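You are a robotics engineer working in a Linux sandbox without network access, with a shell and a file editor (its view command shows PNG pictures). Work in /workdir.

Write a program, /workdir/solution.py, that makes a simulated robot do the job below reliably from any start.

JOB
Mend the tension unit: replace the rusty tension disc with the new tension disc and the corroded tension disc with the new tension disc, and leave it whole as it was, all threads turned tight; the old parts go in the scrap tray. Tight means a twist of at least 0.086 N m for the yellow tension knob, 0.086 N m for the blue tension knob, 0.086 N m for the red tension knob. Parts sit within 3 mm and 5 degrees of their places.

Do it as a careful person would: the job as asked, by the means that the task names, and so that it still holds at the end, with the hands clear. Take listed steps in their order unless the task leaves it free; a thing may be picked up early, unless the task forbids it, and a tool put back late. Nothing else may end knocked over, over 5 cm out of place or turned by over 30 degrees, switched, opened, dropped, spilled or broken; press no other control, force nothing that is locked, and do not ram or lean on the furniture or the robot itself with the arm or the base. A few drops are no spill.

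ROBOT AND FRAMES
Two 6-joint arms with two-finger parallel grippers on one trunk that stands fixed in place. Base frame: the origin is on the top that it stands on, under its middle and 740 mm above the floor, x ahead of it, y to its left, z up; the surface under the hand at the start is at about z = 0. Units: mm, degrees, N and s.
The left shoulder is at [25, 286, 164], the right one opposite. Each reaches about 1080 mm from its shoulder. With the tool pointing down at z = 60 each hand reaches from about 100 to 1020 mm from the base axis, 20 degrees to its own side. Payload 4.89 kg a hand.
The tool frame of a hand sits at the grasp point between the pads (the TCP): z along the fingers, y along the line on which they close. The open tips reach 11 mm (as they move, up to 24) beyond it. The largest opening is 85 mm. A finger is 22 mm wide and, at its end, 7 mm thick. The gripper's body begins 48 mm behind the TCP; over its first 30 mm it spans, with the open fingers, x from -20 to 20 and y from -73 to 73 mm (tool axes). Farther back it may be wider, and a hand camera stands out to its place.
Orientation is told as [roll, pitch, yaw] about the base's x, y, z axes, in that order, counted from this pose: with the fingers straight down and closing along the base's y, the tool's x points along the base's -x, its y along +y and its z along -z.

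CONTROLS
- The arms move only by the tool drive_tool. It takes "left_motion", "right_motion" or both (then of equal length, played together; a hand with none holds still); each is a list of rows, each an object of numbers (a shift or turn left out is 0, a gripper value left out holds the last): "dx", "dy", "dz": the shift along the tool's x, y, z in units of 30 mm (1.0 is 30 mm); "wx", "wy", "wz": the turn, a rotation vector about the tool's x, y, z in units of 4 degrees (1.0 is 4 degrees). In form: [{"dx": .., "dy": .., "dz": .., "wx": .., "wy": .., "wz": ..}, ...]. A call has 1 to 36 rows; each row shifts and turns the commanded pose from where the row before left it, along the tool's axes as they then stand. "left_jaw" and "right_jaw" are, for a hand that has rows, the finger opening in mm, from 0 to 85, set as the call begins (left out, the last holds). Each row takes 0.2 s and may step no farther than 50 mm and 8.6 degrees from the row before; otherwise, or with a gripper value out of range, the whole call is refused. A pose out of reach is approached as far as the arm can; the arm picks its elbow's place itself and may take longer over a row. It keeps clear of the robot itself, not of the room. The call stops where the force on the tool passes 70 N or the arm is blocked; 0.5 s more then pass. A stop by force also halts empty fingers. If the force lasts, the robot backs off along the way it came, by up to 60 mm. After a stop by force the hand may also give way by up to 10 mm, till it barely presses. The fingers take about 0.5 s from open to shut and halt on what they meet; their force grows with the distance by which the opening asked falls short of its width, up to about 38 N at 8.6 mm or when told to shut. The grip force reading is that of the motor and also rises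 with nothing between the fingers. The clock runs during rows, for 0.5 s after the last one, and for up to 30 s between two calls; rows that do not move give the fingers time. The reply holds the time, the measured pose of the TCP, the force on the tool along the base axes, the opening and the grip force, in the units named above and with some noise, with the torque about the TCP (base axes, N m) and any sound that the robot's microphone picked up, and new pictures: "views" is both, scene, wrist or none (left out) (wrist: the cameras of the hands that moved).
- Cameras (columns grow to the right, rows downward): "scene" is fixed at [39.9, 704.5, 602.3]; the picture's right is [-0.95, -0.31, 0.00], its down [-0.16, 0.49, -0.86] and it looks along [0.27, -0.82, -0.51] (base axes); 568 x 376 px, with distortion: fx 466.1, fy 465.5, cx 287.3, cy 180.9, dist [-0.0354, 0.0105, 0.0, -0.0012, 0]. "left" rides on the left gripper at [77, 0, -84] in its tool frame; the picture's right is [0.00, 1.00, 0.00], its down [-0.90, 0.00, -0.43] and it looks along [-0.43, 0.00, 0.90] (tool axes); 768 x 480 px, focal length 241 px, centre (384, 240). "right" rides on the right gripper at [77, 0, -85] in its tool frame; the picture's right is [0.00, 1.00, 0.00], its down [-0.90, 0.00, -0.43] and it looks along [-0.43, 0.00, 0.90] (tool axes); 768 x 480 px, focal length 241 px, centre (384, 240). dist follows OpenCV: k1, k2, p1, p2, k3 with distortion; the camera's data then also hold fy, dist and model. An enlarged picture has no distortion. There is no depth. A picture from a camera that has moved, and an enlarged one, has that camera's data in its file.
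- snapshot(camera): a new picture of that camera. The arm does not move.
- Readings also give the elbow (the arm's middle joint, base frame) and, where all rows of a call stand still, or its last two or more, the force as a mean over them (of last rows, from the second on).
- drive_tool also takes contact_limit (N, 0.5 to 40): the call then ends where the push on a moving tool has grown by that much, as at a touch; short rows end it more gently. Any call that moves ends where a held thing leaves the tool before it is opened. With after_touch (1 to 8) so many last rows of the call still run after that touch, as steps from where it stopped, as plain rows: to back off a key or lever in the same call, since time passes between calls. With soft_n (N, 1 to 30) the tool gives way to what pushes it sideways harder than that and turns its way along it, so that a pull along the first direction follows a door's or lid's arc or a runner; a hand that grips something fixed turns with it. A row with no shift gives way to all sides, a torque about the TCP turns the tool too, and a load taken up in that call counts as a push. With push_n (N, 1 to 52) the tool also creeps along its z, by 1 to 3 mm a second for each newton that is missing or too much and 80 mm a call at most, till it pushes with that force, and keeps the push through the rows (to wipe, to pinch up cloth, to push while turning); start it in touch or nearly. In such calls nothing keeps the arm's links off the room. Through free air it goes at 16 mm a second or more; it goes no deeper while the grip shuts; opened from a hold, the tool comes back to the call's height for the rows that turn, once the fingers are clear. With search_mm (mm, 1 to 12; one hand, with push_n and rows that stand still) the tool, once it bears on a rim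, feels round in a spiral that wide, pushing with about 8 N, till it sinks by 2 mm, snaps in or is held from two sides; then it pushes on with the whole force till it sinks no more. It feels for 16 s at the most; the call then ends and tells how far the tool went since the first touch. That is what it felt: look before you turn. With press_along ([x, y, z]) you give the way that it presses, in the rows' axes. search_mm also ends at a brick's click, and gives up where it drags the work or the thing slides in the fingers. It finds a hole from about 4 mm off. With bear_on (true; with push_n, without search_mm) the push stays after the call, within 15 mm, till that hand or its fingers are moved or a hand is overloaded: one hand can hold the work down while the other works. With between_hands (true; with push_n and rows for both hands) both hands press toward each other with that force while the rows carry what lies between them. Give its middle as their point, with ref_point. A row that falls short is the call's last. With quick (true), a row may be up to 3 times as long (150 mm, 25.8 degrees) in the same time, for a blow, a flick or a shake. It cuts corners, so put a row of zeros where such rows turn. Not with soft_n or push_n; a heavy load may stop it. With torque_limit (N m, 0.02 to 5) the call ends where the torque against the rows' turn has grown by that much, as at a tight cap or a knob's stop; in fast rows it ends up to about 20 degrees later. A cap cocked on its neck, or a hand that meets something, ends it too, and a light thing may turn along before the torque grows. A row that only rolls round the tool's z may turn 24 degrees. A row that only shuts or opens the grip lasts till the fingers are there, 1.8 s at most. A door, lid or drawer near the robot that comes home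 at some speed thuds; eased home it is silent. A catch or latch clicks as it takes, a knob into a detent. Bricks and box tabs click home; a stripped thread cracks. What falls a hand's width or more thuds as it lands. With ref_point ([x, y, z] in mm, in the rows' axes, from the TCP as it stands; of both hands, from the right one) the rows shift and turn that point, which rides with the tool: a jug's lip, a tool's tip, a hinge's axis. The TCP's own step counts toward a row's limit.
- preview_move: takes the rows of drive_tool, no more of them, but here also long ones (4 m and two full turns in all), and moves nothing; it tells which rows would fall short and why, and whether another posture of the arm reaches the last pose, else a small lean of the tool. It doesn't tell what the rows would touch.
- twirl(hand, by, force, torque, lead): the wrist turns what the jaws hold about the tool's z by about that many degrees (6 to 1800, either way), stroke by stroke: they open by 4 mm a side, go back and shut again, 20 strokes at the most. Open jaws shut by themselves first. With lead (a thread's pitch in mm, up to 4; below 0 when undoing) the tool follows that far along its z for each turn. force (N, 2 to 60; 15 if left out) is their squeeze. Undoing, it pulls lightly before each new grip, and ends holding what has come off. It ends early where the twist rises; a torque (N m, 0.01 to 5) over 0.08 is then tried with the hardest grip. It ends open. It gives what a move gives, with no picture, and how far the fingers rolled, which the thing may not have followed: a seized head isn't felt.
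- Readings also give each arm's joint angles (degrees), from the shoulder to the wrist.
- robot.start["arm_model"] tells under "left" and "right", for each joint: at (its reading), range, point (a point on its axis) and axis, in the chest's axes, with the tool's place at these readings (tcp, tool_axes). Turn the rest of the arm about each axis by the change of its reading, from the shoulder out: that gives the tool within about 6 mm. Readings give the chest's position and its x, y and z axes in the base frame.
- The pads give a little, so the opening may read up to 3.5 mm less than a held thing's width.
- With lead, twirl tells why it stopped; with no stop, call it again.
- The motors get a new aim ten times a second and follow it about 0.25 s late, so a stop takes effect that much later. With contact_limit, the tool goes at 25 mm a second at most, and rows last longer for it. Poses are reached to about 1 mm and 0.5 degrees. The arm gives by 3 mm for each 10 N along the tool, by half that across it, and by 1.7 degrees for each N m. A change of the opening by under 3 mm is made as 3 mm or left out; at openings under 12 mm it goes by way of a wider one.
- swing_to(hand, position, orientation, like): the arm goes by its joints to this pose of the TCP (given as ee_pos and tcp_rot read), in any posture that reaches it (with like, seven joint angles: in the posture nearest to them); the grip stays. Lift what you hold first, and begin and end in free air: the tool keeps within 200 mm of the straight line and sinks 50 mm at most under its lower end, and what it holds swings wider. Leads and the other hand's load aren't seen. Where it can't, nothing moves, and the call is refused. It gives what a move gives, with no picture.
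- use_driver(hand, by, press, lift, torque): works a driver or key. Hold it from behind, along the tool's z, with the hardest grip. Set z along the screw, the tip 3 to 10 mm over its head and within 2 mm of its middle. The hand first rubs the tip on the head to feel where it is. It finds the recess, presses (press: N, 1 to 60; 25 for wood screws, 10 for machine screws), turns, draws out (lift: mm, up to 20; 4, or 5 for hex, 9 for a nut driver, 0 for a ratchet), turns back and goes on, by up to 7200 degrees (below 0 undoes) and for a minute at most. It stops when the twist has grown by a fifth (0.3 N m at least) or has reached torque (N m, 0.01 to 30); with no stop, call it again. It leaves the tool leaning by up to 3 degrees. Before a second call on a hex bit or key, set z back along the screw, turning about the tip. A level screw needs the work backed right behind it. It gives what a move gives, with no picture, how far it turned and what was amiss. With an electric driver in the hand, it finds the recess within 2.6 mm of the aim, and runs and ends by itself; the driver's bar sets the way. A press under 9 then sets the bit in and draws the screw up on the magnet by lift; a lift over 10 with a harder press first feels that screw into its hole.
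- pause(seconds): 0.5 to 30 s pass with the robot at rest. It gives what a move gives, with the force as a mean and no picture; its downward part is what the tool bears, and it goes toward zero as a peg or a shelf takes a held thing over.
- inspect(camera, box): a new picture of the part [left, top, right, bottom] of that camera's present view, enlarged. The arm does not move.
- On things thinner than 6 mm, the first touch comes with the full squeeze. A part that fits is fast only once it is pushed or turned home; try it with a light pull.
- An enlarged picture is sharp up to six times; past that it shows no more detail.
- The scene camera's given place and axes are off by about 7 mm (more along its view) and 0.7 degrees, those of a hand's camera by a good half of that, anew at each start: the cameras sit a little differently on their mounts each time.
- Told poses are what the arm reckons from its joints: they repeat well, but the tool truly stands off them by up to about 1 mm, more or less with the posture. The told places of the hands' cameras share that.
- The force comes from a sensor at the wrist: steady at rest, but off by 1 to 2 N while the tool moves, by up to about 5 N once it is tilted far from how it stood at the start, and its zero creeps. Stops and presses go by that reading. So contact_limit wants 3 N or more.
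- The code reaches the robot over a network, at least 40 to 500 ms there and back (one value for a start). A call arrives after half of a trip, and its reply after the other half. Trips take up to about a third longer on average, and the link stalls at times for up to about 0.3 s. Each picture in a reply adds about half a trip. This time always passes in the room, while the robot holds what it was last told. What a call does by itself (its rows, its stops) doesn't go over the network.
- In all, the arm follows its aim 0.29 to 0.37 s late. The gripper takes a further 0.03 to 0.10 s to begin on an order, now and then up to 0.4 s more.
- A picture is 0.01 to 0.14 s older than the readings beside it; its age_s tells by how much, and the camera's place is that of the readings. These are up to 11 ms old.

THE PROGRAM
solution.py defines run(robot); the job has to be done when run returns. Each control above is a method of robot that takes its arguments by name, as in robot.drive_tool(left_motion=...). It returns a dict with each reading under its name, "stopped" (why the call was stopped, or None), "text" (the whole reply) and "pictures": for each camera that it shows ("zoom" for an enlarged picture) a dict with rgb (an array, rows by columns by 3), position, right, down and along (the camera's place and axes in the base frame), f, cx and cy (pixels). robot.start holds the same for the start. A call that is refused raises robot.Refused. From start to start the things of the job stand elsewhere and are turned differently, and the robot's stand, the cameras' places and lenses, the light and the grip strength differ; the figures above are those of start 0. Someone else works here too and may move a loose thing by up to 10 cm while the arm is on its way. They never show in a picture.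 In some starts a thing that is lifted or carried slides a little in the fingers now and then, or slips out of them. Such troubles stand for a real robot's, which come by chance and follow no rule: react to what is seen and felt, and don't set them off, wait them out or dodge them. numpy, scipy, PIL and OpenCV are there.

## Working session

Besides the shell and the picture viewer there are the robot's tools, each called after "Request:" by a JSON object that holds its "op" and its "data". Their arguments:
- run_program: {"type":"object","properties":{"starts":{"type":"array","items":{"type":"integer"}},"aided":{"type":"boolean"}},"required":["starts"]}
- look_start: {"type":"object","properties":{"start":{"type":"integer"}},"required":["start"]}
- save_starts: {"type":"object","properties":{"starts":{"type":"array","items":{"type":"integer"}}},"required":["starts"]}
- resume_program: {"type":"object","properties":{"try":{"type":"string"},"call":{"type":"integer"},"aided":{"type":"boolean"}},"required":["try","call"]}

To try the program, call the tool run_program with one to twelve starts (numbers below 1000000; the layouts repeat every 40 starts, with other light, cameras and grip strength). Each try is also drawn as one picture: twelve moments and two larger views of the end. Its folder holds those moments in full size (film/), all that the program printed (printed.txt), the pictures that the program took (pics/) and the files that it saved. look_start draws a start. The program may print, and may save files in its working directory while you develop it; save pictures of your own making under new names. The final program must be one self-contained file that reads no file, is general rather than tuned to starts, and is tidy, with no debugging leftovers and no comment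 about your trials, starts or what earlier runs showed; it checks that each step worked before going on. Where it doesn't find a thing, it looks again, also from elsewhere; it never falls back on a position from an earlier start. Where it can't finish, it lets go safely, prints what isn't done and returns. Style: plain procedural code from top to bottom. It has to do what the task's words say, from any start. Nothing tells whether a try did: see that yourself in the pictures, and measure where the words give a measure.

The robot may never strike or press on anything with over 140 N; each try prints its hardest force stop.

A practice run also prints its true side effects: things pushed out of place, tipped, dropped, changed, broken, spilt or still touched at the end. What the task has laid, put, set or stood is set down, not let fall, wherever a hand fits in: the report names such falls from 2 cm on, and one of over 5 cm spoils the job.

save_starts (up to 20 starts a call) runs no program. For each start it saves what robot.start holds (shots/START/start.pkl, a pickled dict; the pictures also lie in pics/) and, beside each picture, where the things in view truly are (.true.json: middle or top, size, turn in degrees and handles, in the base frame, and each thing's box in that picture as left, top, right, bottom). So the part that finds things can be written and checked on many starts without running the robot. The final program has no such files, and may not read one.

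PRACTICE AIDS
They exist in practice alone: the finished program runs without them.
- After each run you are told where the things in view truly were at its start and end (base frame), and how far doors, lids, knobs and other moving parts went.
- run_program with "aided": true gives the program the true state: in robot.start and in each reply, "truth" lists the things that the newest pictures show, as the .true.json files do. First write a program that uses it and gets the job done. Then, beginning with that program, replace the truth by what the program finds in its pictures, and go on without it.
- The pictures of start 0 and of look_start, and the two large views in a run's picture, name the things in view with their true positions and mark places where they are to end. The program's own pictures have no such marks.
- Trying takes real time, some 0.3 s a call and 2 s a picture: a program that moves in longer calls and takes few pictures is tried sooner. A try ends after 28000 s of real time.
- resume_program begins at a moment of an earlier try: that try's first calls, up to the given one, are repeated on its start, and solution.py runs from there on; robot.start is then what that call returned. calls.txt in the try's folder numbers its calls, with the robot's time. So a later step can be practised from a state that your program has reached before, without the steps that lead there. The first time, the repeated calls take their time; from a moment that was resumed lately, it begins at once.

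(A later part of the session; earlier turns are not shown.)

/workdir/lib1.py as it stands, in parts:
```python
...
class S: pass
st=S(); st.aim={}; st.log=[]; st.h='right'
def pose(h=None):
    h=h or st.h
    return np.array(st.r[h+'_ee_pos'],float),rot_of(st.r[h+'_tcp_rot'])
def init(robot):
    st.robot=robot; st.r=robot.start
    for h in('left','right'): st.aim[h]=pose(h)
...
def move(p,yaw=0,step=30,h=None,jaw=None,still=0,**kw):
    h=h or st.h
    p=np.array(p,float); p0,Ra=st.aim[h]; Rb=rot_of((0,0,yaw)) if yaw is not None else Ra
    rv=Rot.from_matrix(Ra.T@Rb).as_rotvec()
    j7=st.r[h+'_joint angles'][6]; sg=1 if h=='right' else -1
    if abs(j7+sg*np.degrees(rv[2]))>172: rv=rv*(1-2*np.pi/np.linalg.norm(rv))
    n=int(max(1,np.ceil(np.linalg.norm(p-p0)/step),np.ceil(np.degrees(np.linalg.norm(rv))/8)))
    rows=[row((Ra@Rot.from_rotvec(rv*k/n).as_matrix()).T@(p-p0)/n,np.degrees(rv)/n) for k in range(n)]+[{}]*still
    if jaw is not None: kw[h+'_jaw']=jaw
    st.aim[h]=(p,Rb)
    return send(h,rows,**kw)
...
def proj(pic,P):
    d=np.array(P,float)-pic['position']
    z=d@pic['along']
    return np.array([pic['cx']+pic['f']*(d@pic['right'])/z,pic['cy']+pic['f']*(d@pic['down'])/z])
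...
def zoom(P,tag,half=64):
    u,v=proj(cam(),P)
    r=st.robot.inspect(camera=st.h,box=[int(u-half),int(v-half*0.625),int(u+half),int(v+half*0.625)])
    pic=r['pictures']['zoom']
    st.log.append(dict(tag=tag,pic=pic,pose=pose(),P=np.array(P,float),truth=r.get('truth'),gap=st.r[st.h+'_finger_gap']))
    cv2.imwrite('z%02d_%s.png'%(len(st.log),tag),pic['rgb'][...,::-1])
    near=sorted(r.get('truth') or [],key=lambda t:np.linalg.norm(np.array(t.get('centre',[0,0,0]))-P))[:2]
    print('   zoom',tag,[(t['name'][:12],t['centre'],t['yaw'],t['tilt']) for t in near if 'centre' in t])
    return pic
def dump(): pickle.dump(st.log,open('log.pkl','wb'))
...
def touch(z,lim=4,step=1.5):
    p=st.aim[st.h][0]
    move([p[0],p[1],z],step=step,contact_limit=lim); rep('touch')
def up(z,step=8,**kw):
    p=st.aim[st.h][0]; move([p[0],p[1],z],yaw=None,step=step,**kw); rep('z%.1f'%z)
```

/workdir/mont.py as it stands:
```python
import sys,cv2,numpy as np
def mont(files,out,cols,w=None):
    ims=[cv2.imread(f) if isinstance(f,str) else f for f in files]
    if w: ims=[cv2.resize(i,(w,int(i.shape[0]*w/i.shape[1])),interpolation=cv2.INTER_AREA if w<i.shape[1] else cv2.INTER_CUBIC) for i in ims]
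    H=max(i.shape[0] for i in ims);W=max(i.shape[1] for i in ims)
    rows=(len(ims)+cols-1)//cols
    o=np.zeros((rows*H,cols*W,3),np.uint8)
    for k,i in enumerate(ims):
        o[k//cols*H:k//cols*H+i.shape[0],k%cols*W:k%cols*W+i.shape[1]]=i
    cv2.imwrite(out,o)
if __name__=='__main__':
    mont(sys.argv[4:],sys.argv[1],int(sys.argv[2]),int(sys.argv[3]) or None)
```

```bash
cd /workdir; sed -i "s/if abs(j7+sg\*np.degrees(rv\[2\]))>172:/if abs(rv[2])>0.1 and abs(j7+sg*np.degrees(rv[2]))>172:/" lib1.py; sed -i "s/^    print('   zoom'/    if st.verbose: print('   zoom'/; s/st.h='right'/st.h='right'; st.verbose=False/" lib1.py; cat lib1.py > solution.py; cat >> solution.py <<'E'
def snap(tag):
    r=st.robot.snapshot(camera=st.h); pic=r['pictures'][st.h]
    st.log.append(dict(tag=tag,pic=pic,pose=pose(),P=None,truth=r.get('truth'),gap=85))
    return r['truth']
def run(robot):
    init(robot)
    for h in('left','right'):
        p,_=pose(h); move([p[0],p[1],380],h=h,step=45)
    move([300,620,380],h='left',step=45)
    move([250,0,330],step=45); t=snap('survey')
    K={c:np.array([x['centre'] for x in t if x['name'].startswith(c)][0])+[0,0,8] for c in('yellow','blue','red')}
    B=K['blue']
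    move(B+[0,0,150],step=45); zoom(B,'cal',90)
    for yaw in (0,-85,0,90,175,90):
        move(B+[0,0,75],yaw=yaw,still=2)
        if yaw!=0 or st.log[-1]['pose'][0][2]>200: zoom(B,'cal',170)
    for c in K:
        move(K[c]+[0,0,40],still=2); zoom(K[c],'cal_'+c)
        move(K[c]+[-50,0,25],still=2); zoom(K[c]-[0,0,38],'rim_'+c)
    move(B+[0,0,40],jaw=18); touch(110); z=pose()[0][2]; up(135)
    move(B+[85,0,40]); up(42,step=30); touch(25); up(160,step=40,jaw=85)
    move(B+[40,-205,80]); snap('pegs')
    move(B+[20,215,80],step=45); snap('tray')
    dump()
E
```

```text
(no output)
```

Request:
{"op": "run_program", "data": {"starts": [5,0,9,17,33,23], "aided": true}}

```text
start 5: the program ran to its end; ended at 72 s after 41 calls; force stops 0; side effects: none; picture: runs/010_start5/film.png
truly, at the start (base frame, mm): tension disc middle [370.0, -210.0, 23.0], turned -90.0 degrees; tension disc middle [270.0, 25.0, 59.0], turned -90.0 degrees; tension spring middle [270.0, 25.0, 70.0], turned -90.0 degrees; tension disc middle [270.0, -40.0, 55.0], turned -90.0 degrees; tension disc middle [270.0, -40.0, 59.0], turned -90.0 degrees; tension spring middle [270.0, -40.0, 70.0], turned -90.0 degrees; tension disc middle [370.0, -280.0, 23.0], turned -90.0 degrees; tension disc middle [270.0, -105.0, 59.0], turned -90.0 degrees; tension spring middle [270.0, -105.0, 70.0], turned -90.0 degrees; yellow tension knob middle [270.0, 25.0, 87.0], turned -90.0 degrees; blue tension knob middle [270.0, -40.0, 87.0], turned -90.0 degrees; red tension knob middle [270.0, -105.0, 87.0], turned -90.0 degrees; rusty tension disc middle [270.0, 25.0, 55.0], turned -90.0 degrees; corroded tension disc middle [270.0, -105.0, 55.0], turned -90.0 degrees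; tray top [290.0, 175.0, 13.0], turned 0.0 degrees; tension unit leaflet middle [584.0, -61.0, 133.0], turned -86.0 degrees
truly, at the end (base frame, mm): tension disc middle [370.0, -210.0, 23.0], turned -90.0 degrees; tension disc middle [270.0, 25.0, 59.0], turned -90.0 degrees; tension spring middle [270.0, 25.0, 70.0], turned -90.0 degrees; tension disc middle [270.0, -40.0, 55.0], turned -90.0 degrees; tension disc middle [270.0, -40.0, 59.0], turned -90.0 degrees; tension spring middle [270.0, -40.0, 70.0], turned -90.0 degrees; tension disc middle [370.0, -280.0, 23.0], turned -90.0 degrees; tension disc middle [270.0, -105.0, 59.0], turned -90.0 degrees; tension spring middle [270.0, -105.0, 70.0], turned -90.0 degrees; yellow tension knob middle [270.0, 25.0, 87.0], turned -90.0 degrees; blue tension knob middle [270.0, -40.0, 87.0], turned -90.0 degrees; red tension knob middle [270.0, -105.0, 87.0], turned -90.0 degrees; rusty tension disc middle [270.0, 25.0, 55.0], turned -90.0 degrees; corroded tension disc middle [270.0, -105.0, 55.0], turned -90.0 degrees; tray top [290.0, 175.0, 13.0], turned 0.0 degrees; scrap tray middle [290.0, 175.0, 20.0], turned 0.0 degrees
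touch t 56.3 [270.5, -39.8, 118.8] [-0.1, 0.1, 0.0] F [-0.1, -0.4, 0.9] Tz -0.01 gap 18.1 0.1 stopped in row 13 (right hand): the force on the tool changed by as much as was asked; the commanded pose now lies on the row's line, as far along as 
z135.0 t 57.9 [270.2, -40.1, 134.8] [-0.1, 0.1, 0.0] F [0.4, 0.3, -0.4] Tz -0.03 gap 18.1 0.0 
z42.0 t 61.4 [354.3, -40.3, 42.6] [-0.1, 0.1, 0.0] F [-0.1, -0.3, 0.5] Tz 0.01 gap 18.1 0.1 
touch t 64.0 [355.2, -40.5, 33.0] [-0.1, 0.1, 0.0] F [0.0, -0.3, 0.8] Tz -0.02 gap 18.1 0.0 stopped in row 9 (right hand): the force on the tool changed by as much as was asked; the commanded pose now lies on the row's line, as far along as t
z160.0 t 65.8 [354.0, -41.2, 159.4] [0.0, 0.0, 0.0] F [0.1, -0.3, 0.0] Tz -0.02 gap 85.1 0.0

start 0: the program ran to its end; ended at 58 s after 41 calls; force stops 0; side effects: none; picture: runs/010_start0/film.png
truly, at the start (base frame, mm): tension disc middle [320.0, -160.0, 23.0], turned -90.0 degrees; tension disc middle [220.0, 75.0, 59.0], turned -90.0 degrees; tension spring middle [220.0, 75.0, 70.0], turned -90.0 degrees; tension disc middle [220.0, 10.0, 59.0], turned -90.0 degrees; tension spring middle [220.0, 10.0, 70.0], turned -90.0 degrees; tension disc middle [320.0, -230.0, 23.0], turned -90.0 degrees; tension disc middle [220.0, -55.0, 59.0], turned -90.0 degrees; tension spring middle [220.0, -55.0, 70.0], turned -90.0 degrees; yellow tension knob middle [220.0, 75.0, 87.0], turned -90.0 degrees; blue tension knob middle [220.0, 10.0, 87.0], turned -90.0 degrees; red tension knob middle [220.0, -55.0, 87.0], turned -90.0 degrees; rusty tension disc middle [220.0, 75.0, 55.0], turned -90.0 degrees; tray top [240.0, 225.0, 13.0], turned 0.0 degrees; tension unit leaflet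 middle [536.0, 122.0, 133.0], turned -94.0 degrees; scrap tray middle [240.0, 225.0, 20.0], turned 0.0 degrees; repair board middle [260.0, 10.0, 15.0], turned -90.0 degrees
truly, at the end (base frame, mm): tension disc middle [320.0, -160.0, 23.0], turned -90.0 degrees; tension disc middle [220.0, 75.0, 59.0], turned -90.0 degrees; tension spring middle [220.0, 75.0, 70.0], turned -90.0 degrees; tension disc middle [220.0, 10.0, 55.0], turned -90.0 degrees; tension disc middle [220.0, 10.0, 59.0], turned -90.0 degrees; tension spring middle [220.0, 10.0, 70.0], turned -90.0 degrees; tension disc middle [320.0, -230.0, 23.0], turned -90.0 degrees; tension disc middle [220.0, -55.0, 59.0], turned -90.0 degrees; tension spring middle [220.0, -55.0, 70.0], turned -90.0 degrees; yellow tension knob middle [220.0, 75.0, 87.0], turned -90.0 degrees; blue tension knob middle [220.0, 10.0, 87.0], turned -90.0 degrees; red tension knob middle [220.0, -55.0, 87.0], turned -90.0 degrees; rusty tension disc middle [220.0, 75.0, 55.0], turned -90.0 degrees; corroded tension disc middle [220.0, -55.0, 55.0], turned -90.0 degrees; tray top [240.0, 225.0, 13.0], turned 0.0 degrees; scrap tray middle [240.0, 225.0, 20.0], turned 0.0 degrees
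touch t 45.4 [220.4, 10.7, 119.6] [0.0, -0.2, -0.2] F [-0.1, 0.1, 0.4] Tz 0.01 gap 18.3 0.1 stopped in row 13 (right hand): the force on the tool changed by as much as was asked; the commanded pose now lies on the row's line, as far along as 
z135.0 t 46.5 [220.1, 10.7, 134.7] [0.1, -0.2, -0.2] F [0.2, 0.2, -0.7] Tz -0.01 gap 18.3 0.0 
z42.0 t 49.3 [304.4, 10.5, 41.6] [-0.1, 0.3, 0.3] F [0.1, 0.5, -0.1] Tz 0.01 gap 18.3 0.1 
touch t 51.6 [304.2, 10.5, 33.7] [-0.1, 0.3, 0.3] F [-0.2, 0.2, 0.4] Tz 0.02 gap 18.3 0.1 stopped in row 9 (right hand): the force on the tool changed by as much as was asked; the commanded pose now lies on the row's line, as far along as t
z160.0 t 53.1 [303.9, 9.8, 160.7] [0.1, 0.1, 0.3] F [-0.2, 0.3, -1.0] Tz -0.01 gap 85.0 0.1

start 9: the program ran to its end; ended at 64 s after 41 calls; force stops 0; side effects: none; picture: runs/010_start9/film.png
truly, at the start (base frame, mm): tension disc middle [420.0, -60.0, 23.0], turned -90.0 degrees; tension disc middle [320.0, 175.0, 59.0], turned -90.0 degrees; tension spring middle [320.0, 175.0, 70.0], turned -90.0 degrees; tension disc middle [320.0, 110.0, 55.0], turned -90.0 degrees; tension disc middle [320.0, 110.0, 59.0], turned -90.0 degrees; tension spring middle [320.0, 110.0, 70.0], turned -90.0 degrees; tension disc middle [420.0, -130.0, 23.0], turned -90.0 degrees; tension disc middle [320.0, 45.0, 59.0], turned -90.0 degrees; tension spring middle [320.0, 45.0, 70.0], turned -90.0 degrees; yellow tension knob middle [320.0, 175.0, 87.0], turned -90.0 degrees; blue tension knob middle [320.0, 110.0, 87.0], turned -90.0 degrees; red tension knob middle [320.0, 45.0, 87.0], turned -90.0 degrees; rusty tension disc middle [320.0, 175.0, 55.0], turned -90.0 degrees; corroded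 tension disc middle [320.0, 45.0, 55.0], turned -90.0 degrees; tray top [340.0, 325.0, 13.0], turned 0.0 degrees; tension unit leaflet middle [619.0, 96.0, 133.0], turned -90.0 degrees
truly, at the end (base frame, mm): tension disc middle [420.0, -60.0, 23.0], turned -90.0 degrees; tension disc middle [320.0, 175.0, 59.0], turned -90.0 degrees; tension spring middle [320.0, 175.0, 70.0], turned -90.0 degrees; tension disc middle [320.0, 110.0, 55.0], turned -90.0 degrees; tension disc middle [320.0, 110.0, 59.0], turned -90.0 degrees; tension spring middle [320.0, 110.0, 70.0], turned -90.0 degrees; tension disc middle [420.0, -130.0, 23.0], turned -90.0 degrees; tension disc middle [320.0, 45.0, 59.0], turned -90.0 degrees; tension spring middle [320.0, 45.0, 70.0], turned -90.0 degrees; yellow tension knob middle [320.0, 175.0, 87.0], turned -90.0 degrees; blue tension knob middle [320.0, 110.0, 87.0], turned -90.0 degrees; red tension knob middle [320.0, 45.0, 87.0], turned -90.0 degrees; rusty tension disc middle [320.0, 175.0, 55.0], turned -90.0 degrees; corroded tension disc middle [320.0, 45.0, 55.0], turned -90.0 degrees; tray top [340.0, 325.0, 13.0], turned 0.0 degrees; scrap tray middle [340.0, 325.0, 20.0], turned 0.0 degrees
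touch t 49.3 [320.2, 110.2, 118.3] [-0.1, 0.0, -0.1] F [0.4, -0.2, 0.7] Tz 0.02 gap 18.5 0.1 stopped in row 13 (right hand): the force on the tool changed by as much as was asked; the commanded pose now lies on the row's line, as far along as 
z135.0 t 50.7 [320.0, 110.0, 135.2] [0.0, 0.0, -0.1] F [-0.1, 0.3, -0.6] Tz -0.02 gap 18.5 0.2 
z42.0 t 53.7 [405.6, 109.6, 42.4] [-0.1, 0.0, -0.1] F [0.3, 0.2, -0.3] Tz 0.02 gap 18.5 0.1 
touch t 56.5 [405.5, 109.7, 32.9] [-0.1, 0.0, -0.1] F [0.1, 0.5, 0.4] Tz 0.01 gap 18.5 0.0 stopped in row 10 (right hand): the force on the tool changed by as much as was asked; the commanded pose now lies on the row's line, as far along as 
z160.0 t 58.1 [404.7, 109.0, 159.3] [0.1, -0.1, -0.1] F [0.4, -0.1, -0.8] Tz 0.0 gap 85.1 0.0

start 17: the program ran to its end; ended at 73 s after 41 calls; force stops 0; side effects: none; picture: runs/010_start17/film.png
truly, at the start (base frame, mm): tension disc middle [320.0, -210.0, 23.0], turned -90.0 degrees; tension disc middle [220.0, 25.0, 59.0], turned -90.0 degrees; tension spring middle [220.0, 25.0, 70.0], turned -90.0 degrees; tension disc middle [220.0, -40.0, 59.0], turned -90.0 degrees; tension spring middle [220.0, -40.0, 70.0], turned -90.0 degrees; tension disc middle [320.0, -280.0, 23.0], turned -90.0 degrees; tension disc middle [220.0, -105.0, 59.0], turned -90.0 degrees; tension spring middle [220.0, -105.0, 70.0], turned -90.0 degrees; yellow tension knob middle [220.0, 25.0, 87.0], turned -90.0 degrees; blue tension knob middle [220.0, -40.0, 87.0], turned -90.0 degrees; red tension knob middle [220.0, -105.0, 87.0], turned -90.0 degrees; rusty tension disc middle [220.0, 25.0, 55.0], turned -90.0 degrees; corroded tension disc middle [220.0, -105.0, 55.0], turned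 -90.0 degrees; tray top [240.0, 175.0, 13.0], turned 0.0 degrees; tension unit leaflet middle [527.0, -52.0, 133.0], turned -93.0 degrees; repair board middle [260.0, -40.0, 15.0], turned -90.0 degrees
truly, at the end (base frame, mm): tension disc middle [320.0, -210.0, 23.0], turned -90.0 degrees; tension disc middle [220.0, 25.0, 59.0], turned -90.0 degrees; tension spring middle [220.0, 25.0, 70.0], turned -90.0 degrees; tension disc middle [220.0, -40.0, 55.0], turned -90.0 degrees; tension disc middle [220.0, -40.0, 59.0], turned -90.0 degrees; tension spring middle [220.0, -40.0, 70.0], turned -90.0 degrees; tension disc middle [320.0, -280.0, 23.0], turned -90.0 degrees; tension disc middle [220.0, -105.0, 59.0], turned -90.0 degrees; tension spring middle [220.0, -105.0, 70.0], turned -90.0 degrees; yellow tension knob middle [220.0, 25.0, 87.0], turned -90.0 degrees; blue tension knob middle [220.0, -40.0, 87.0], turned -90.0 degrees; red tension knob middle [220.0, -105.0, 87.0], turned -90.0 degrees; rusty tension disc middle [220.0, 25.0, 55.0], turned -90.0 degrees; corroded tension disc middle [220.0, -105.0, 55.0], turned -90.0 degrees; tray top [240.0, 175.0, 13.0], turned 0.0 degrees; scrap tray middle [240.0, 175.0, 20.0], turned 0.0 degrees
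touch t 56.9 [220.9, -39.5, 118.9] [-0.1, 0.0, 0.1] F [0.3, 0.6, 1.4] Tz 0.02 gap 17.9 0.0 stopped in row 14 (right hand): the force on the tool changed by as much as was asked; the commanded pose now lies on the row's line, as far along as 
z135.0 t 58.5 [221.0, -39.7, 134.8] [-0.1, 0.0, 0.1] F [0.3, 0.7, 0.2] Tz -0.01 gap 17.9 0.0 
z42.0 t 61.9 [304.7, -40.3, 42.3] [-0.1, 0.0, 0.1] F [0.0, 0.5, -0.1] Tz 0.0 gap 17.9 0.1 
touch t 64.5 [304.9, -40.1, 33.1] [-0.1, 0.0, 0.1] F [0.3, 0.2, 1.0] Tz 0.02 gap 17.9 0.0 stopped in row 9 (right hand): the force on the tool changed by as much as was asked; the commanded pose now lies on the row's line, as far along as t
z160.0 t 66.3 [304.4, -40.5, 159.9] [0.0, -0.1, 0.0] F [0.0, 0.3, 0.1] Tz -0.02 gap 85.0 0.0

start 33: the program ran to its end; ended at 74 s after 41 calls; force stops 0; side effects: none; picture: runs/010_start33/film.png
truly, at the start (base frame, mm): tension disc middle [420.0, -260.0, 23.0], turned -90.0 degrees; tension disc middle [320.0, -25.0, 59.0], turned -90.0 degrees; tension spring middle [320.0, -25.0, 70.0], turned -90.0 degrees; tension disc middle [320.0, -90.0, 55.0], turned -90.0 degrees; tension disc middle [320.0, -90.0, 59.0], turned -90.0 degrees; tension spring middle [320.0, -90.0, 70.0], turned -90.0 degrees; tension disc middle [420.0, -330.0, 23.0], turned -90.0 degrees; tension disc middle [320.0, -155.0, 59.0], turned -90.0 degrees; tension spring middle [320.0, -155.0, 70.0], turned -90.0 degrees; yellow tension knob middle [320.0, -25.0, 87.0], turned -90.0 degrees; blue tension knob middle [320.0, -90.0, 87.0], turned -90.0 degrees; red tension knob middle [320.0, -155.0, 87.0], turned -90.0 degrees; rusty tension disc middle [320.0, -25.0, 55.0], turned -90.0 degrees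; corroded tension disc middle [320.0, -155.0, 55.0], turned -90.0 degrees; tray top [340.0, 125.0, 13.0], turned 0.0 degrees; tension unit leaflet middle [636.0, -187.0, 133.0], turned -88.0 degrees
truly, at the end (base frame, mm): tension disc middle [420.0, -260.0, 23.0], turned -90.0 degrees; tension disc middle [320.0, -25.0, 59.0], turned -90.0 degrees; tension spring middle [320.0, -25.0, 70.0], turned -90.0 degrees; tension disc middle [320.0, -90.0, 55.0], turned -90.0 degrees; tension disc middle [320.0, -90.0, 59.0], turned -90.0 degrees; tension spring middle [320.0, -90.0, 70.0], turned -90.0 degrees; tension disc middle [420.0, -330.0, 23.0], turned -90.0 degrees; tension disc middle [320.0, -155.0, 59.0], turned -90.0 degrees; tension spring middle [320.0, -155.0, 70.0], turned -90.0 degrees; yellow tension knob middle [320.0, -25.0, 87.0], turned -90.0 degrees; blue tension knob middle [320.0, -90.0, 87.0], turned -90.0 degrees; red tension knob middle [320.0, -155.0, 87.0], turned -90.0 degrees; rusty tension disc middle [320.0, -25.0, 55.0], turned -90.0 degrees; corroded tension disc middle [320.0, -155.0, 55.0], turned -90.0 degrees; tray top [340.0, 125.0, 13.0], turned 0.0 degrees; scrap tray middle [340.0, 125.0, 20.0], turned 0.0 degrees
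touch t 57.6 [319.9, -90.2, 118.8] [0.0, 0.1, 0.1] F [-0.5, -0.3, 0.4] Tz 0.03 gap 18.5 0.0 stopped in row 14 (right hand): the force on the tool changed by as much as was asked; the commanded pose now lies on the row's line, as far along as 
z135.0 t 59.2 [319.7, -90.8, 134.8] [0.0, 0.1, 0.1] F [-0.3, -0.3, -0.3] Tz 0.0 gap 18.5 0.1 
z42.0 t 62.5 [405.2, -91.0, 42.1] [-0.1, 0.1, 0.1] F [-0.3, -0.1, 0.2] Tz 0.0 gap 18.5 0.1 
touch t 65.1 [404.9, -90.9, 33.0] [0.0, 0.1, 0.1] F [-0.1, 0.1, 0.7] Tz 0.02 gap 18.5 0.0 stopped in row 9 (right hand): the force on the tool changed by as much as was asked; the commanded pose now lies on the row's line, as far along as t
z160.0 t 67.0 [404.5, -90.9, 160.1] [0.0, 0.1, 0.1] F [-0.2, -0.2, -0.3] Tz 0.01 gap 85.1 0.1

start 23: the program ran to its end; ended at 59 s after 41 calls; force stops 0; side effects: none; picture: runs/010_start23/film.png
truly, at the start (base frame, mm): tension disc middle [370.0, -60.0, 23.0], turned -90.0 degrees; tension disc middle [270.0, 175.0, 59.0], turned -90.0 degrees; tension spring middle [270.0, 175.0, 70.0], turned -90.0 degrees; tension disc middle [270.0, 110.0, 55.0], turned -90.0 degrees; tension disc middle [270.0, 110.0, 59.0], turned -90.0 degrees; tension spring middle [270.0, 110.0, 70.0], turned -90.0 degrees; tension disc middle [370.0, -130.0, 23.0], turned -90.0 degrees; tension disc middle [270.0, 45.0, 59.0], turned -90.0 degrees; tension spring middle [270.0, 45.0, 70.0], turned -90.0 degrees; yellow tension knob middle [270.0, 175.0, 87.0], turned -90.0 degrees; blue tension knob middle [270.0, 110.0, 87.0], turned -90.0 degrees; red tension knob middle [270.0, 45.0, 87.0], turned -90.0 degrees; rusty tension disc middle [270.0, 175.0, 55.0], turned -90.0 degrees; corroded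 tension disc middle [270.0, 45.0, 55.0], turned -90.0 degrees; tray top [290.0, 325.0, 13.0], turned 0.0 degrees; tension unit leaflet middle [572.0, 140.0, 133.0], turned -89.0 degrees
truly, at the end (base frame, mm): tension disc middle [370.0, -60.0, 23.0], turned -90.0 degrees; tension disc middle [270.0, 175.0, 59.0], turned -90.0 degrees; tension spring middle [270.0, 175.0, 70.0], turned -90.0 degrees; tension disc middle [270.0, 110.0, 55.0], turned -90.0 degrees; tension disc middle [270.0, 110.0, 59.0], turned -90.0 degrees; tension spring middle [270.0, 110.0, 70.0], turned -90.0 degrees; tension disc middle [370.0, -130.0, 23.0], turned -90.0 degrees; tension disc middle [270.0, 45.0, 59.0], turned -90.0 degrees; tension spring middle [270.0, 45.0, 70.0], turned -90.0 degrees; yellow tension knob middle [270.0, 175.0, 87.0], turned -90.0 degrees; blue tension knob middle [270.0, 110.0, 87.0], turned -90.0 degrees; red tension knob middle [270.0, 45.0, 87.0], turned -90.0 degrees; rusty tension disc middle [270.0, 175.0, 55.0], turned -90.0 degrees; corroded tension disc middle [270.0, 45.0, 55.0], turned -90.0 degrees; tray top [290.0, 325.0, 13.0], turned 0.0 degrees; scrap tray middle [290.0, 325.0, 20.0], turned 0.0 degrees
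touch t 46.0 [269.9, 109.4, 119.0] [0.0, 0.2, 0.1] F [0.1, 0.2, 1.3] Tz 0.02 gap 18.5 0.0 stopped in row 14 (right hand): the force on the tool changed by as much as was asked; the commanded pose now lies on the row's line, as far along as 
z135.0 t 47.2 [270.0, 109.7, 134.4] [0.0, 0.2, 0.1] F [-0.4, 0.2, -0.6] Tz 0.0 gap 18.5 0.0 
z42.0 t 50.2 [355.5, 110.2, 42.1] [0.2, -0.1, -0.3] F [0.0, 0.1, -0.1] Tz 0.01 gap 18.5 0.1 
touch t 52.5 [355.8, 110.5, 33.2] [0.1, -0.1, -0.3] F [-0.2, -0.4, 0.9] Tz 0.01 gap 18.5 0.0 stopped in row 9 (right hand): the force on the tool changed by as much as was asked; the commanded pose now lies on the row's line, as far along as t
z160.0 t 54.1 [355.3, 110.5, 160.0] [0.2, -0.2, -0.3] F [0.2, 0.2, -0.2] Tz 0.01 gap 85.3 0.1
```

```bash
cd /workdir; ls runs
```

```text
003_start5
004_start5
005_start5
006_start5
007_start5
008_start5
009_start5
010_start0
010_start17
010_start23
010_start33
010_start5
010_start9
```

```bash
cd /workdir; python3 mont.py v/a.png 6 320 $(for s in 5 0 9 17 33 23; do ls runs/010_start$s/z03* runs/010_start$s/z06* runs/010_start$s/*cal_red* runs/010_start$s/*rim_*; done)
```

```text
(no output)
```

View /workdir/v/a.png

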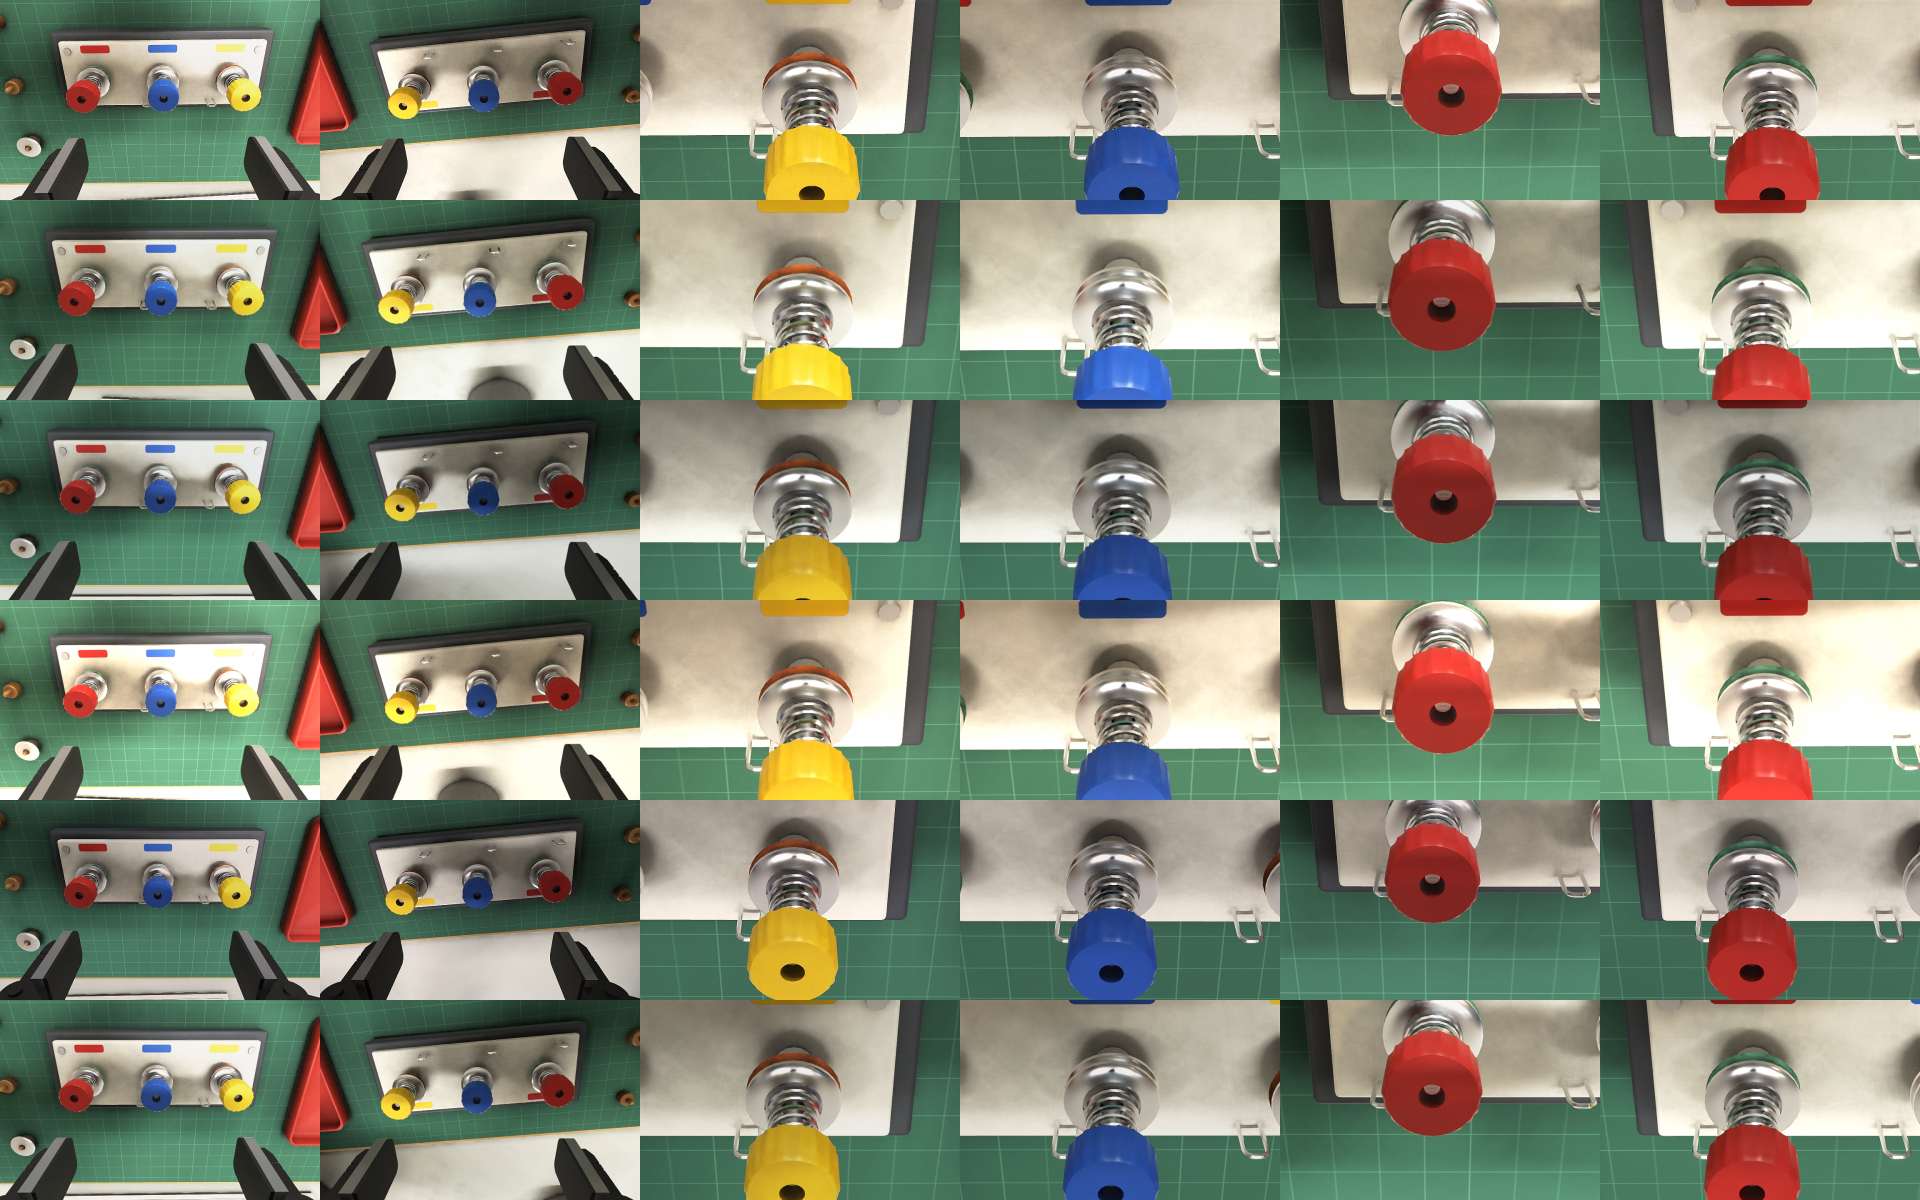

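```bash
cd /workdir; cat > vis.py <<'E'
import numpy as np, cv2
from scipy.optimize import least_squares
from scipy.spatial.transform import Rotation
from scipy import ndimage
def corrected(pic,mount):
    axes=np.column_stack([pic['right'],pic['down'],pic['along']])
    axes=Rotation.from_matrix(axes).as_matrix()
    return dict(pic,place=pic['position']+axes@mount[:3],axes=axes@Rotation.from_rotvec(mount[3:],degrees=True).as_matrix())
def project(view,pts):
    d=(np.asarray(pts,float)-view['place'])@view['axes']
    return d[...,:2]/d[...,2:]*view['f']+[view['cx']-0.5,view['cy']-0.5]
def on_plane(view,uv,z):
    d=(np.asarray(uv,float)-[view['cx']-0.5,view['cy']-0.5])/view['f']
    ray=np.concatenate([d,np.ones_like(d[...,:1])],-1)@view['axes'].T
    return view['place']+ray*(z-view['place'][2])/ray[...,2:]
def sample(img,uv):
    uv=uv.astype(np.float32)
    return cv2.remap(img,uv[...,0],uv[...,1],cv2.INTER_LINEAR,borderMode=cv2.BORDER_REPLICATE)
def tones(view):
    return cv2.GaussianBlur(np.sqrt(view['rgb'].astype(np.float32)/255),(0,0),0.9)
ANG=np.linspace(0,2*np.pi,96,endpoint=False)
def ring(top,radius,below,lean=(0,0)):
    p=np.stack([radius*np.cos(ANG),radius*np.sin(ANG),np.full_like(ANG,-below)],-1)
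    return top+Rotation.from_rotvec([*lean,0],degrees=True).apply(p)
def match(view,img,top,rings,reach,scale=5):
    half=reach+max(r[0]+r[1] for r in rings)+1
    g=np.arange(-int(half*scale),int(half*scale)+1)/scale
    plane=top+np.stack([*np.meshgrid(g,g),np.zeros((len(g),)*2)],-1)
    flat=cv2.GaussianBlur(sample(img,project(view,plane)),(0,0),0.8)
    gx,gy=cv2.Sobel(flat,-1,1,0)/8,cv2.Sobel(flat,-1,0,1)/8
    J=((gx+1j*gy)**2).sum(-1); m=np.sqrt(np.abs(J))
    J=J/(m*(m+0.012)+1e-9)
    n=len(g)-2*int(reach*scale); K=np.zeros((n,n),complex)
    for r,b in rings:
        q=(on_plane(view,project(view,ring(top,r,b)),top[2])-top)[:,:2]*scale+n//2
        np.add.at(K,(np.round(q[:,1]).astype(int),np.round(q[:,0]).astype(int)),np.exp(2j*ANG)/len(ANG)/len(rings))
    S=sum(cv2.matchTemplate(np.float32(f(J)),np.float32(f(K)),cv2.TM_CCORR) for f in(np.real,np.imag))
    i,j=np.unravel_index(S.argmax(),S.shape)
    return S[i,j],top+np.array([j-S.shape[1]//2,i-S.shape[0]//2,0])/scale
def edges(view,img,top,r,b,lean,width):
    d=np.linspace(-width,width,25)
    uv=project(view,np.stack([ring(top,r+x,b,lean) for x in d],1))
    prof=sample(img,uv)
    g=np.linalg.norm(np.gradient(prof,d,axis=1),axis=-1)
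    g=ndimage.gaussian_filter1d(g,1.0,axis=1,mode='nearest')
    k=g[:,1:-1].argmax(1)+1; i=np.arange(len(k))
    a,m,c=g[i,k-1],g[i,k],g[i,k+1]
    ok=(m>a)&(m>c)&(m>0.05)
    t=np.where(ok,(a-c)/(2*(a-2*m+c)-1e-9),0)
    return uv[i,k]+(uv[i,k+1]-uv[i,k-1])/2*t[:,None],ok*np.minimum(m/0.2,1)
def radial(view,uv,top,b,lean):
    R=Rotation.from_rotvec([*lean,0],degrees=True).as_matrix()
    local=dict(view,place=R.T@(view['place']-top),axes=R.T@view['axes'])
    return np.linalg.norm(on_plane(local,uv,-b)[:,:2],axis=1)
def refine(view,img,top,rings,zsd=0.001,leansd=0.001,free_r=False):
    x=np.r_[top,0,0,np.zeros(len(rings))]
    for width in (0.6,0.45,0.35):
        found=[edges(view,img,x[:3],r+x[5+i],b,x[3:5],width) for i,(r,b) in enumerate(rings)]
        def miss(x): return [(radial(view,uv,x[:3],b,x[3:5])-r-x[5+i]) for i,((r,b),(uv,w)) in enumerate(zip(rings,found))]
        def res(x):
            return np.r_[np.concatenate([m*w for m,(uv,w) in zip(miss(x),found)]),(x[2]-top[2])*0.05/zsd,x[3:5]*0.05/leansd,x[5:]*(0.01 if free_r else 100)]
        x=least_squares(res,x,loss='cauchy',f_scale=0.06).x
    return x,[float(np.mean((np.abs(m)<0.12)&(w>0))) for m,(uv,w) in zip(miss(x),found)]
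E
cat > t_cal.py <<'E'
import pickle,sys,time
from vis import *
np.set_printoptions(precision=2,suppress=True,linewidth=150)
for s in (5,0,9,17,33,23):
    L=pickle.load(open(f'runs/010_start{s}/log.pkl','rb'))
    B=L[1]['P']; K=[B+[0,65,0],B,B-[0,65,0]]
    obs=[];rs=[];sc=[]
    for e in L:
        if not e['tag'].startswith('cal'): continue
        v=corrected(e['pic'],np.zeros(6)); img=tones(v)
        for k in range(3):
            u=project(v,K[k])
            if not(60<u[0]<708 and 40<u[1]<440): continue
            S,p=match(v,img,K[k],[(3.5,0)],9)
            x,q=refine(v,img,p,[(3.5,0)],free_r=True)
            obs.append((e['pic'],k,project(v,x[:3]))); sc.append((round(float(S),2),round(q[0],2),round(3.5+x[5],2)))
    def res(x):
        return np.concatenate([(on_plane(corrected(p,x[:6]),uv,95)[:2]-x[6+2*k:8+2*k]) for p,k,uv in obs]+[x[:3]*0.01,x[3:6]*0.1])
    r=least_squares(res,np.r_[np.zeros(6),np.array(K)[:,:2].ravel()],loss='soft_l1',f_scale=0.2)
    print(s,L[0]['pic']['f'],'mount',r.x[:6],'err',r.x[6:]-np.array(K)[:,:2].ravel(),'rms',np.std(r.fun[:-6]).round(3),np.abs(r.fun[:-6]).max().round(2),len(obs))
    sc=np.array(sc); print('   ',sc.min(0),np.median(sc,0),sc.max(0))
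    pickle.dump(r.x[:6],open(f'mount{s}.pkl','wb'))
E
python3 t_cal.py
```

```text
5 241.0 mount [-2.66  0.29 -1.21 -0.11  0.01  0.39] err [ 0.38 -0.24  0.48 -0.1   0.56 -0.08] rms 0.111 0.28 18
    [0.76 0.69 3.22] [0.82 0.85 3.27] [0.9  0.98 3.33]
0 241.0 mount [ 0.41 -1.91  7.95 -0.1   0.01  0.15] err [-0.71  0.87 -0.69  0.8  -0.64  0.94] rms 0.079 0.18 18
    [0.77 0.62 3.24] [0.83 0.73 3.38] [0.9  0.99 3.58]
9 241.0 mount [-1.21 -0.21  3.45  0.18 -0.    0.07] err [ 0.18 -0.58 -0.06 -0.54 -0.34 -0.5 ] rms 0.106 0.34 18
    [0.74 0.51 3.11] [0.81 0.73 3.26] [0.88 0.98 3.45]
17 241.0 mount [ 0.25 -2.82  0.19  0.1  -0.22  0.38] err [-0.42 -0.4  -0.43 -0.37 -0.43 -0.31] rms 0.118 0.29 18
    [0.76 0.6  3.07] [0.83 0.76 3.25] [0.88 0.98 3.39]
33 241.0 mount [ 2.51  2.2  -8.82 -0.32  0.03 -0.19] err [-0.3   0.04 -0.18 -0.   -0.05 -0.05] rms 0.075 0.14 18
    [0.59 0.73 3.05] [0.78 0.81 3.13] [0.87 0.98 3.23]
23 241.0 mount [ 2.38  0.7  -0.53  0.1   0.18  0.1 ] err [-0.29  0.06 -0.38  0.1  -0.56  0.22] rms 0.095 0.23 18
    [0.74 0.58 3.12] [0.8  0.76 3.26] [0.88 0.98 3.35]
```

```bash
cd /workdir; cat > t_cal.py <<'E'
import pickle,sys,time
from vis import *
np.set_printoptions(precision=2,suppress=True,linewidth=150)
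for s,z in ((5,94.8),(0,95.6),(9,94.3),(17,94.9),(33,94.8),(23,95)):
    L=pickle.load(open(f'runs/010_start{s}/log.pkl','rb'))
    B=L[1]['P']; B[2]=z; K=np.array([B+[0,65,0],B,B-[0,65,0]])
    mount=np.zeros(6)
    for it in range(2):
      obs=[];rs=[];sc=[]
      for e in L:
        if not e['tag'].startswith('cal'): continue
        v=corrected(e['pic'],mount); img=tones(v)
        for k in range(3):
            u=project(v,K[k])
            if not(60<u[0]<708 and 40<u[1]<440): continue
            S,p=match(v,img,K[k],[(3.25,0)],9)
            x,q=refine(v,img,p,[(3.25,0)],free_r=True)
            obs.append((e['pic'],k,project(v,x[:3]))); sc.append((S,q[0],3.25+x[5]))
      for ff in (0,1):
        def res(x):
            return np.concatenate([(on_plane(corrected(dict(p,f=p['f']*(1+ff*x[12]/100)),x[:6]),uv,z)[:2]-x[6+2*k:8+2*k]) for p,k,uv in obs]+[x[:3]*0.01,x[3:6]*0.1,x[12:]*.01])
        r=least_squares(res,np.r_[np.zeros(6),np.array(K)[:,:2].ravel(),0],loss='soft_l1',f_scale=0.2)
        if it: print(s,'mount',r.x[:6],'err',r.x[6:12]-K[:,:2].ravel(),r.x[12:],'rms',np.std(r.fun[:-7]).round(3),np.abs(r.fun[:-7]).max().round(2),len(obs))
        if not ff: mount=r.x[:6]
    sc=np.array(sc); print('   ',sc.min(0),np.median(sc,0),sc.max(0))
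    pickle.dump(mount,open(f'mount{s}.pkl','wb'))
E
python3 t_cal.py
cat > t_prof.py <<'E'
import pickle
from vis import *
from mont import mont
np.set_printoptions(precision=2,suppress=True,linewidth=150)
L=pickle.load(open('runs/007_start5/log.pkl','rb')); mount=pickle.load(open('mount5.pkl','rb'))
ims=[]
for i,top,rings in ((3,[355,70,25],[(3.25,0),(11.8,0)]),(7,[355,20,27],[(4,0),(7.3,0)]),(11,[354,-34,13],[(4,0),(15,2)]),(15,[260,176,17],[(4,0),(15,2)]),(16,[370,-210,25],[(4,0),(15,2)]),(12,[270,25,57],[(4,0),(15,2)])):
    e=L[i]; v=corrected(e['pic'],mount); img=tones(v)
    S,p=match(v,img,np.array(top,float),rings[:1],3)
    x,q=refine(v,img,p,rings[:1],free_r=True); print(e['tag'],S,x,q)
    r=rings[1][0]; best=[]
    for rr in np.arange(r-1,r+1,0.1):
        for b in np.arange(-0.5,4.5,0.1):
            uv,w=edges(v,img,x[:3],rr,b,(0,0),0.25)
            best.append((float(np.sum(w*np.exp(-((radial(v,uv,x[:3],b,(0,0))-rr)/0.08)**2))),round(rr,2),round(b,2)))
    print('   ',[tuple(float(round(t,1)) for t in b) for b in sorted(best)[::-1][:4]])
    _,rr,b=max(best)
    im=v['rgb'][...,::-1].copy()
    for a,c in ((rings[0][0]+x[5],0),(rr,b)):
        for u in project(v,ring(x[:3],a,c))[::2]: im[int(round(u[1])),int(round(u[0]))]=(255,0,255)
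    u=project(v,x[:3]).astype(int); ims.append(im[max(0,u[1]-200):u[1]+160,u[0]-200:u[0]+200])
mont(ims,'v/a.png',3,600)
E
python3 t_prof.py
```

```text
5 mount [-2.67  0.19 -1.03 -0.11  0.02  0.39] err [ 0.37 -0.25  0.48 -0.11  0.56 -0.08] [0.] rms 0.112 0.27 18
5 mount [-2.66  0.19 -0.69 -0.11  0.01  0.39] err [ 0.37 -0.24  0.48 -0.11  0.56 -0.09] [-0.18] rms 0.112 0.27 18
    [0.73 0.7  3.23] [0.82 0.83 3.3 ] [0.91 0.99 3.37]
0 mount [ 0.38 -1.64  7.4  -0.1   0.02  0.16] err [-0.7   0.88 -0.69  0.8  -0.63  0.93] [0.] rms 0.08 0.2 18
0 mount [ 0.38 -1.66  6.54 -0.1   0.02  0.16] err [-0.69  0.87 -0.68  0.8  -0.62  0.93] [0.47] rms 0.078 0.18 18
    [0.76 0.6  3.06] [0.83 0.77 3.22] [0.9  0.99 3.36]
9 mount [-1.19 -0.52  4.05  0.18 -0.01  0.08] err [ 0.19 -0.57 -0.04 -0.53 -0.33 -0.5 ] [0.] rms 0.107 0.36 18
9 mount [-1.2  -0.52  3.78  0.18 -0.01  0.08] err [ 0.19 -0.58 -0.04 -0.53 -0.33 -0.5 ] [0.14] rms 0.107 0.36 18
    [0.72 0.57 3.02] [0.81 0.74 3.19] [0.9  0.98 3.36]
17 mount [ 0.24 -2.88  0.25  0.1  -0.22  0.37] err [-0.41 -0.4  -0.43 -0.38 -0.42 -0.32] [0.] rms 0.116 0.29 18
17 mount [ 0.22 -2.88 -0.64  0.1  -0.21  0.37] err [-0.4  -0.42 -0.42 -0.38 -0.41 -0.31] [0.46] rms 0.115 0.28 18
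    [0.74 0.62 3.03] [0.83 0.77 3.22] [0.9  0.98 3.35]
33 mount [ 2.53  2.14 -8.64 -0.32  0.02 -0.19] err [-0.29  0.04 -0.18 -0.   -0.04 -0.04] [0.] rms 0.073 0.15 18
33 mount [ 2.51  2.12 -7.5  -0.33  0.03 -0.19] err [-0.3   0.05 -0.18 -0.   -0.05 -0.05] [-0.57] rms 0.07 0.15 18
    [0.72 0.66 3.25] [0.81 0.79 3.31] [0.9  0.98 3.37]
23 mount [ 2.35  0.66 -0.53  0.08  0.19  0.1 ] err [-0.29  0.06 -0.39  0.1  -0.56  0.21] [0.] rms 0.093 0.21 18
23 mount [ 2.35  0.68 -1.19  0.09  0.19  0.1 ] err [-0.28  0.05 -0.38  0.1  -0.56  0.22] [0.35] rms 0.092 0.23 18
    [0.71 0.57 3.14] [0.82 0.72 3.27] [0.89 0.98 3.36]
knob_laid 0.9037379 [355.67  70.24  25.    -0.     0.     0.1 ] [1.0]
    [(59.7, 11.5, -0.0), (53.4, 11.5, -0.1), (43.2, 11.5, 0.1), (38.3, 11.5, -0.2)]
spring_laid 0.86655825 [355.5   19.98  27.    -0.    -0.    -0.27] [1.0]
    [(88.1, 7.0, -0.0), (70.5, 7.0, -0.1), (68.0, 7.0, 0.1), (40.8, 7.1, 0.2)]
upper_laid 0.9111194 [354.41 -34.6   13.     0.    -0.    -0.27] [0.8229166666666666]
    [(80.1, 14.9, 0.8), (67.8, 14.9, 0.9), (65.2, 14.9, 0.7), (47.1, 15.0, 1.0)]
rusty_laid 0.8164402 [260.64 175.67  17.     0.    -0.    -0.36] [0.8854166666666666]
    [(80.6, 14.9, 1.0), (68.0, 14.9, 0.9), (67.9, 14.9, 1.1), (46.9, 14.9, 0.8)]
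new_before 0.846447 [ 370.5  -210.1    25.      0.      0.      0.07] [0.7916666666666666]
    [(79.4, 15.0, 1.5), (77.0, 15.0, 1.4), (55.4, 15.0, 1.6), (53.7, 15.0, 1.3)]
rusty_before 0.48559707 [269.55  24.97  57.     0.    -0.    -0.21] [0.5416666666666666]
    [(36.5, 15.2, 1.5), (32.7, 15.1, 1.8), (32.4, 15.2, 1.4), (31.8, 15.2, 1.6)]
```

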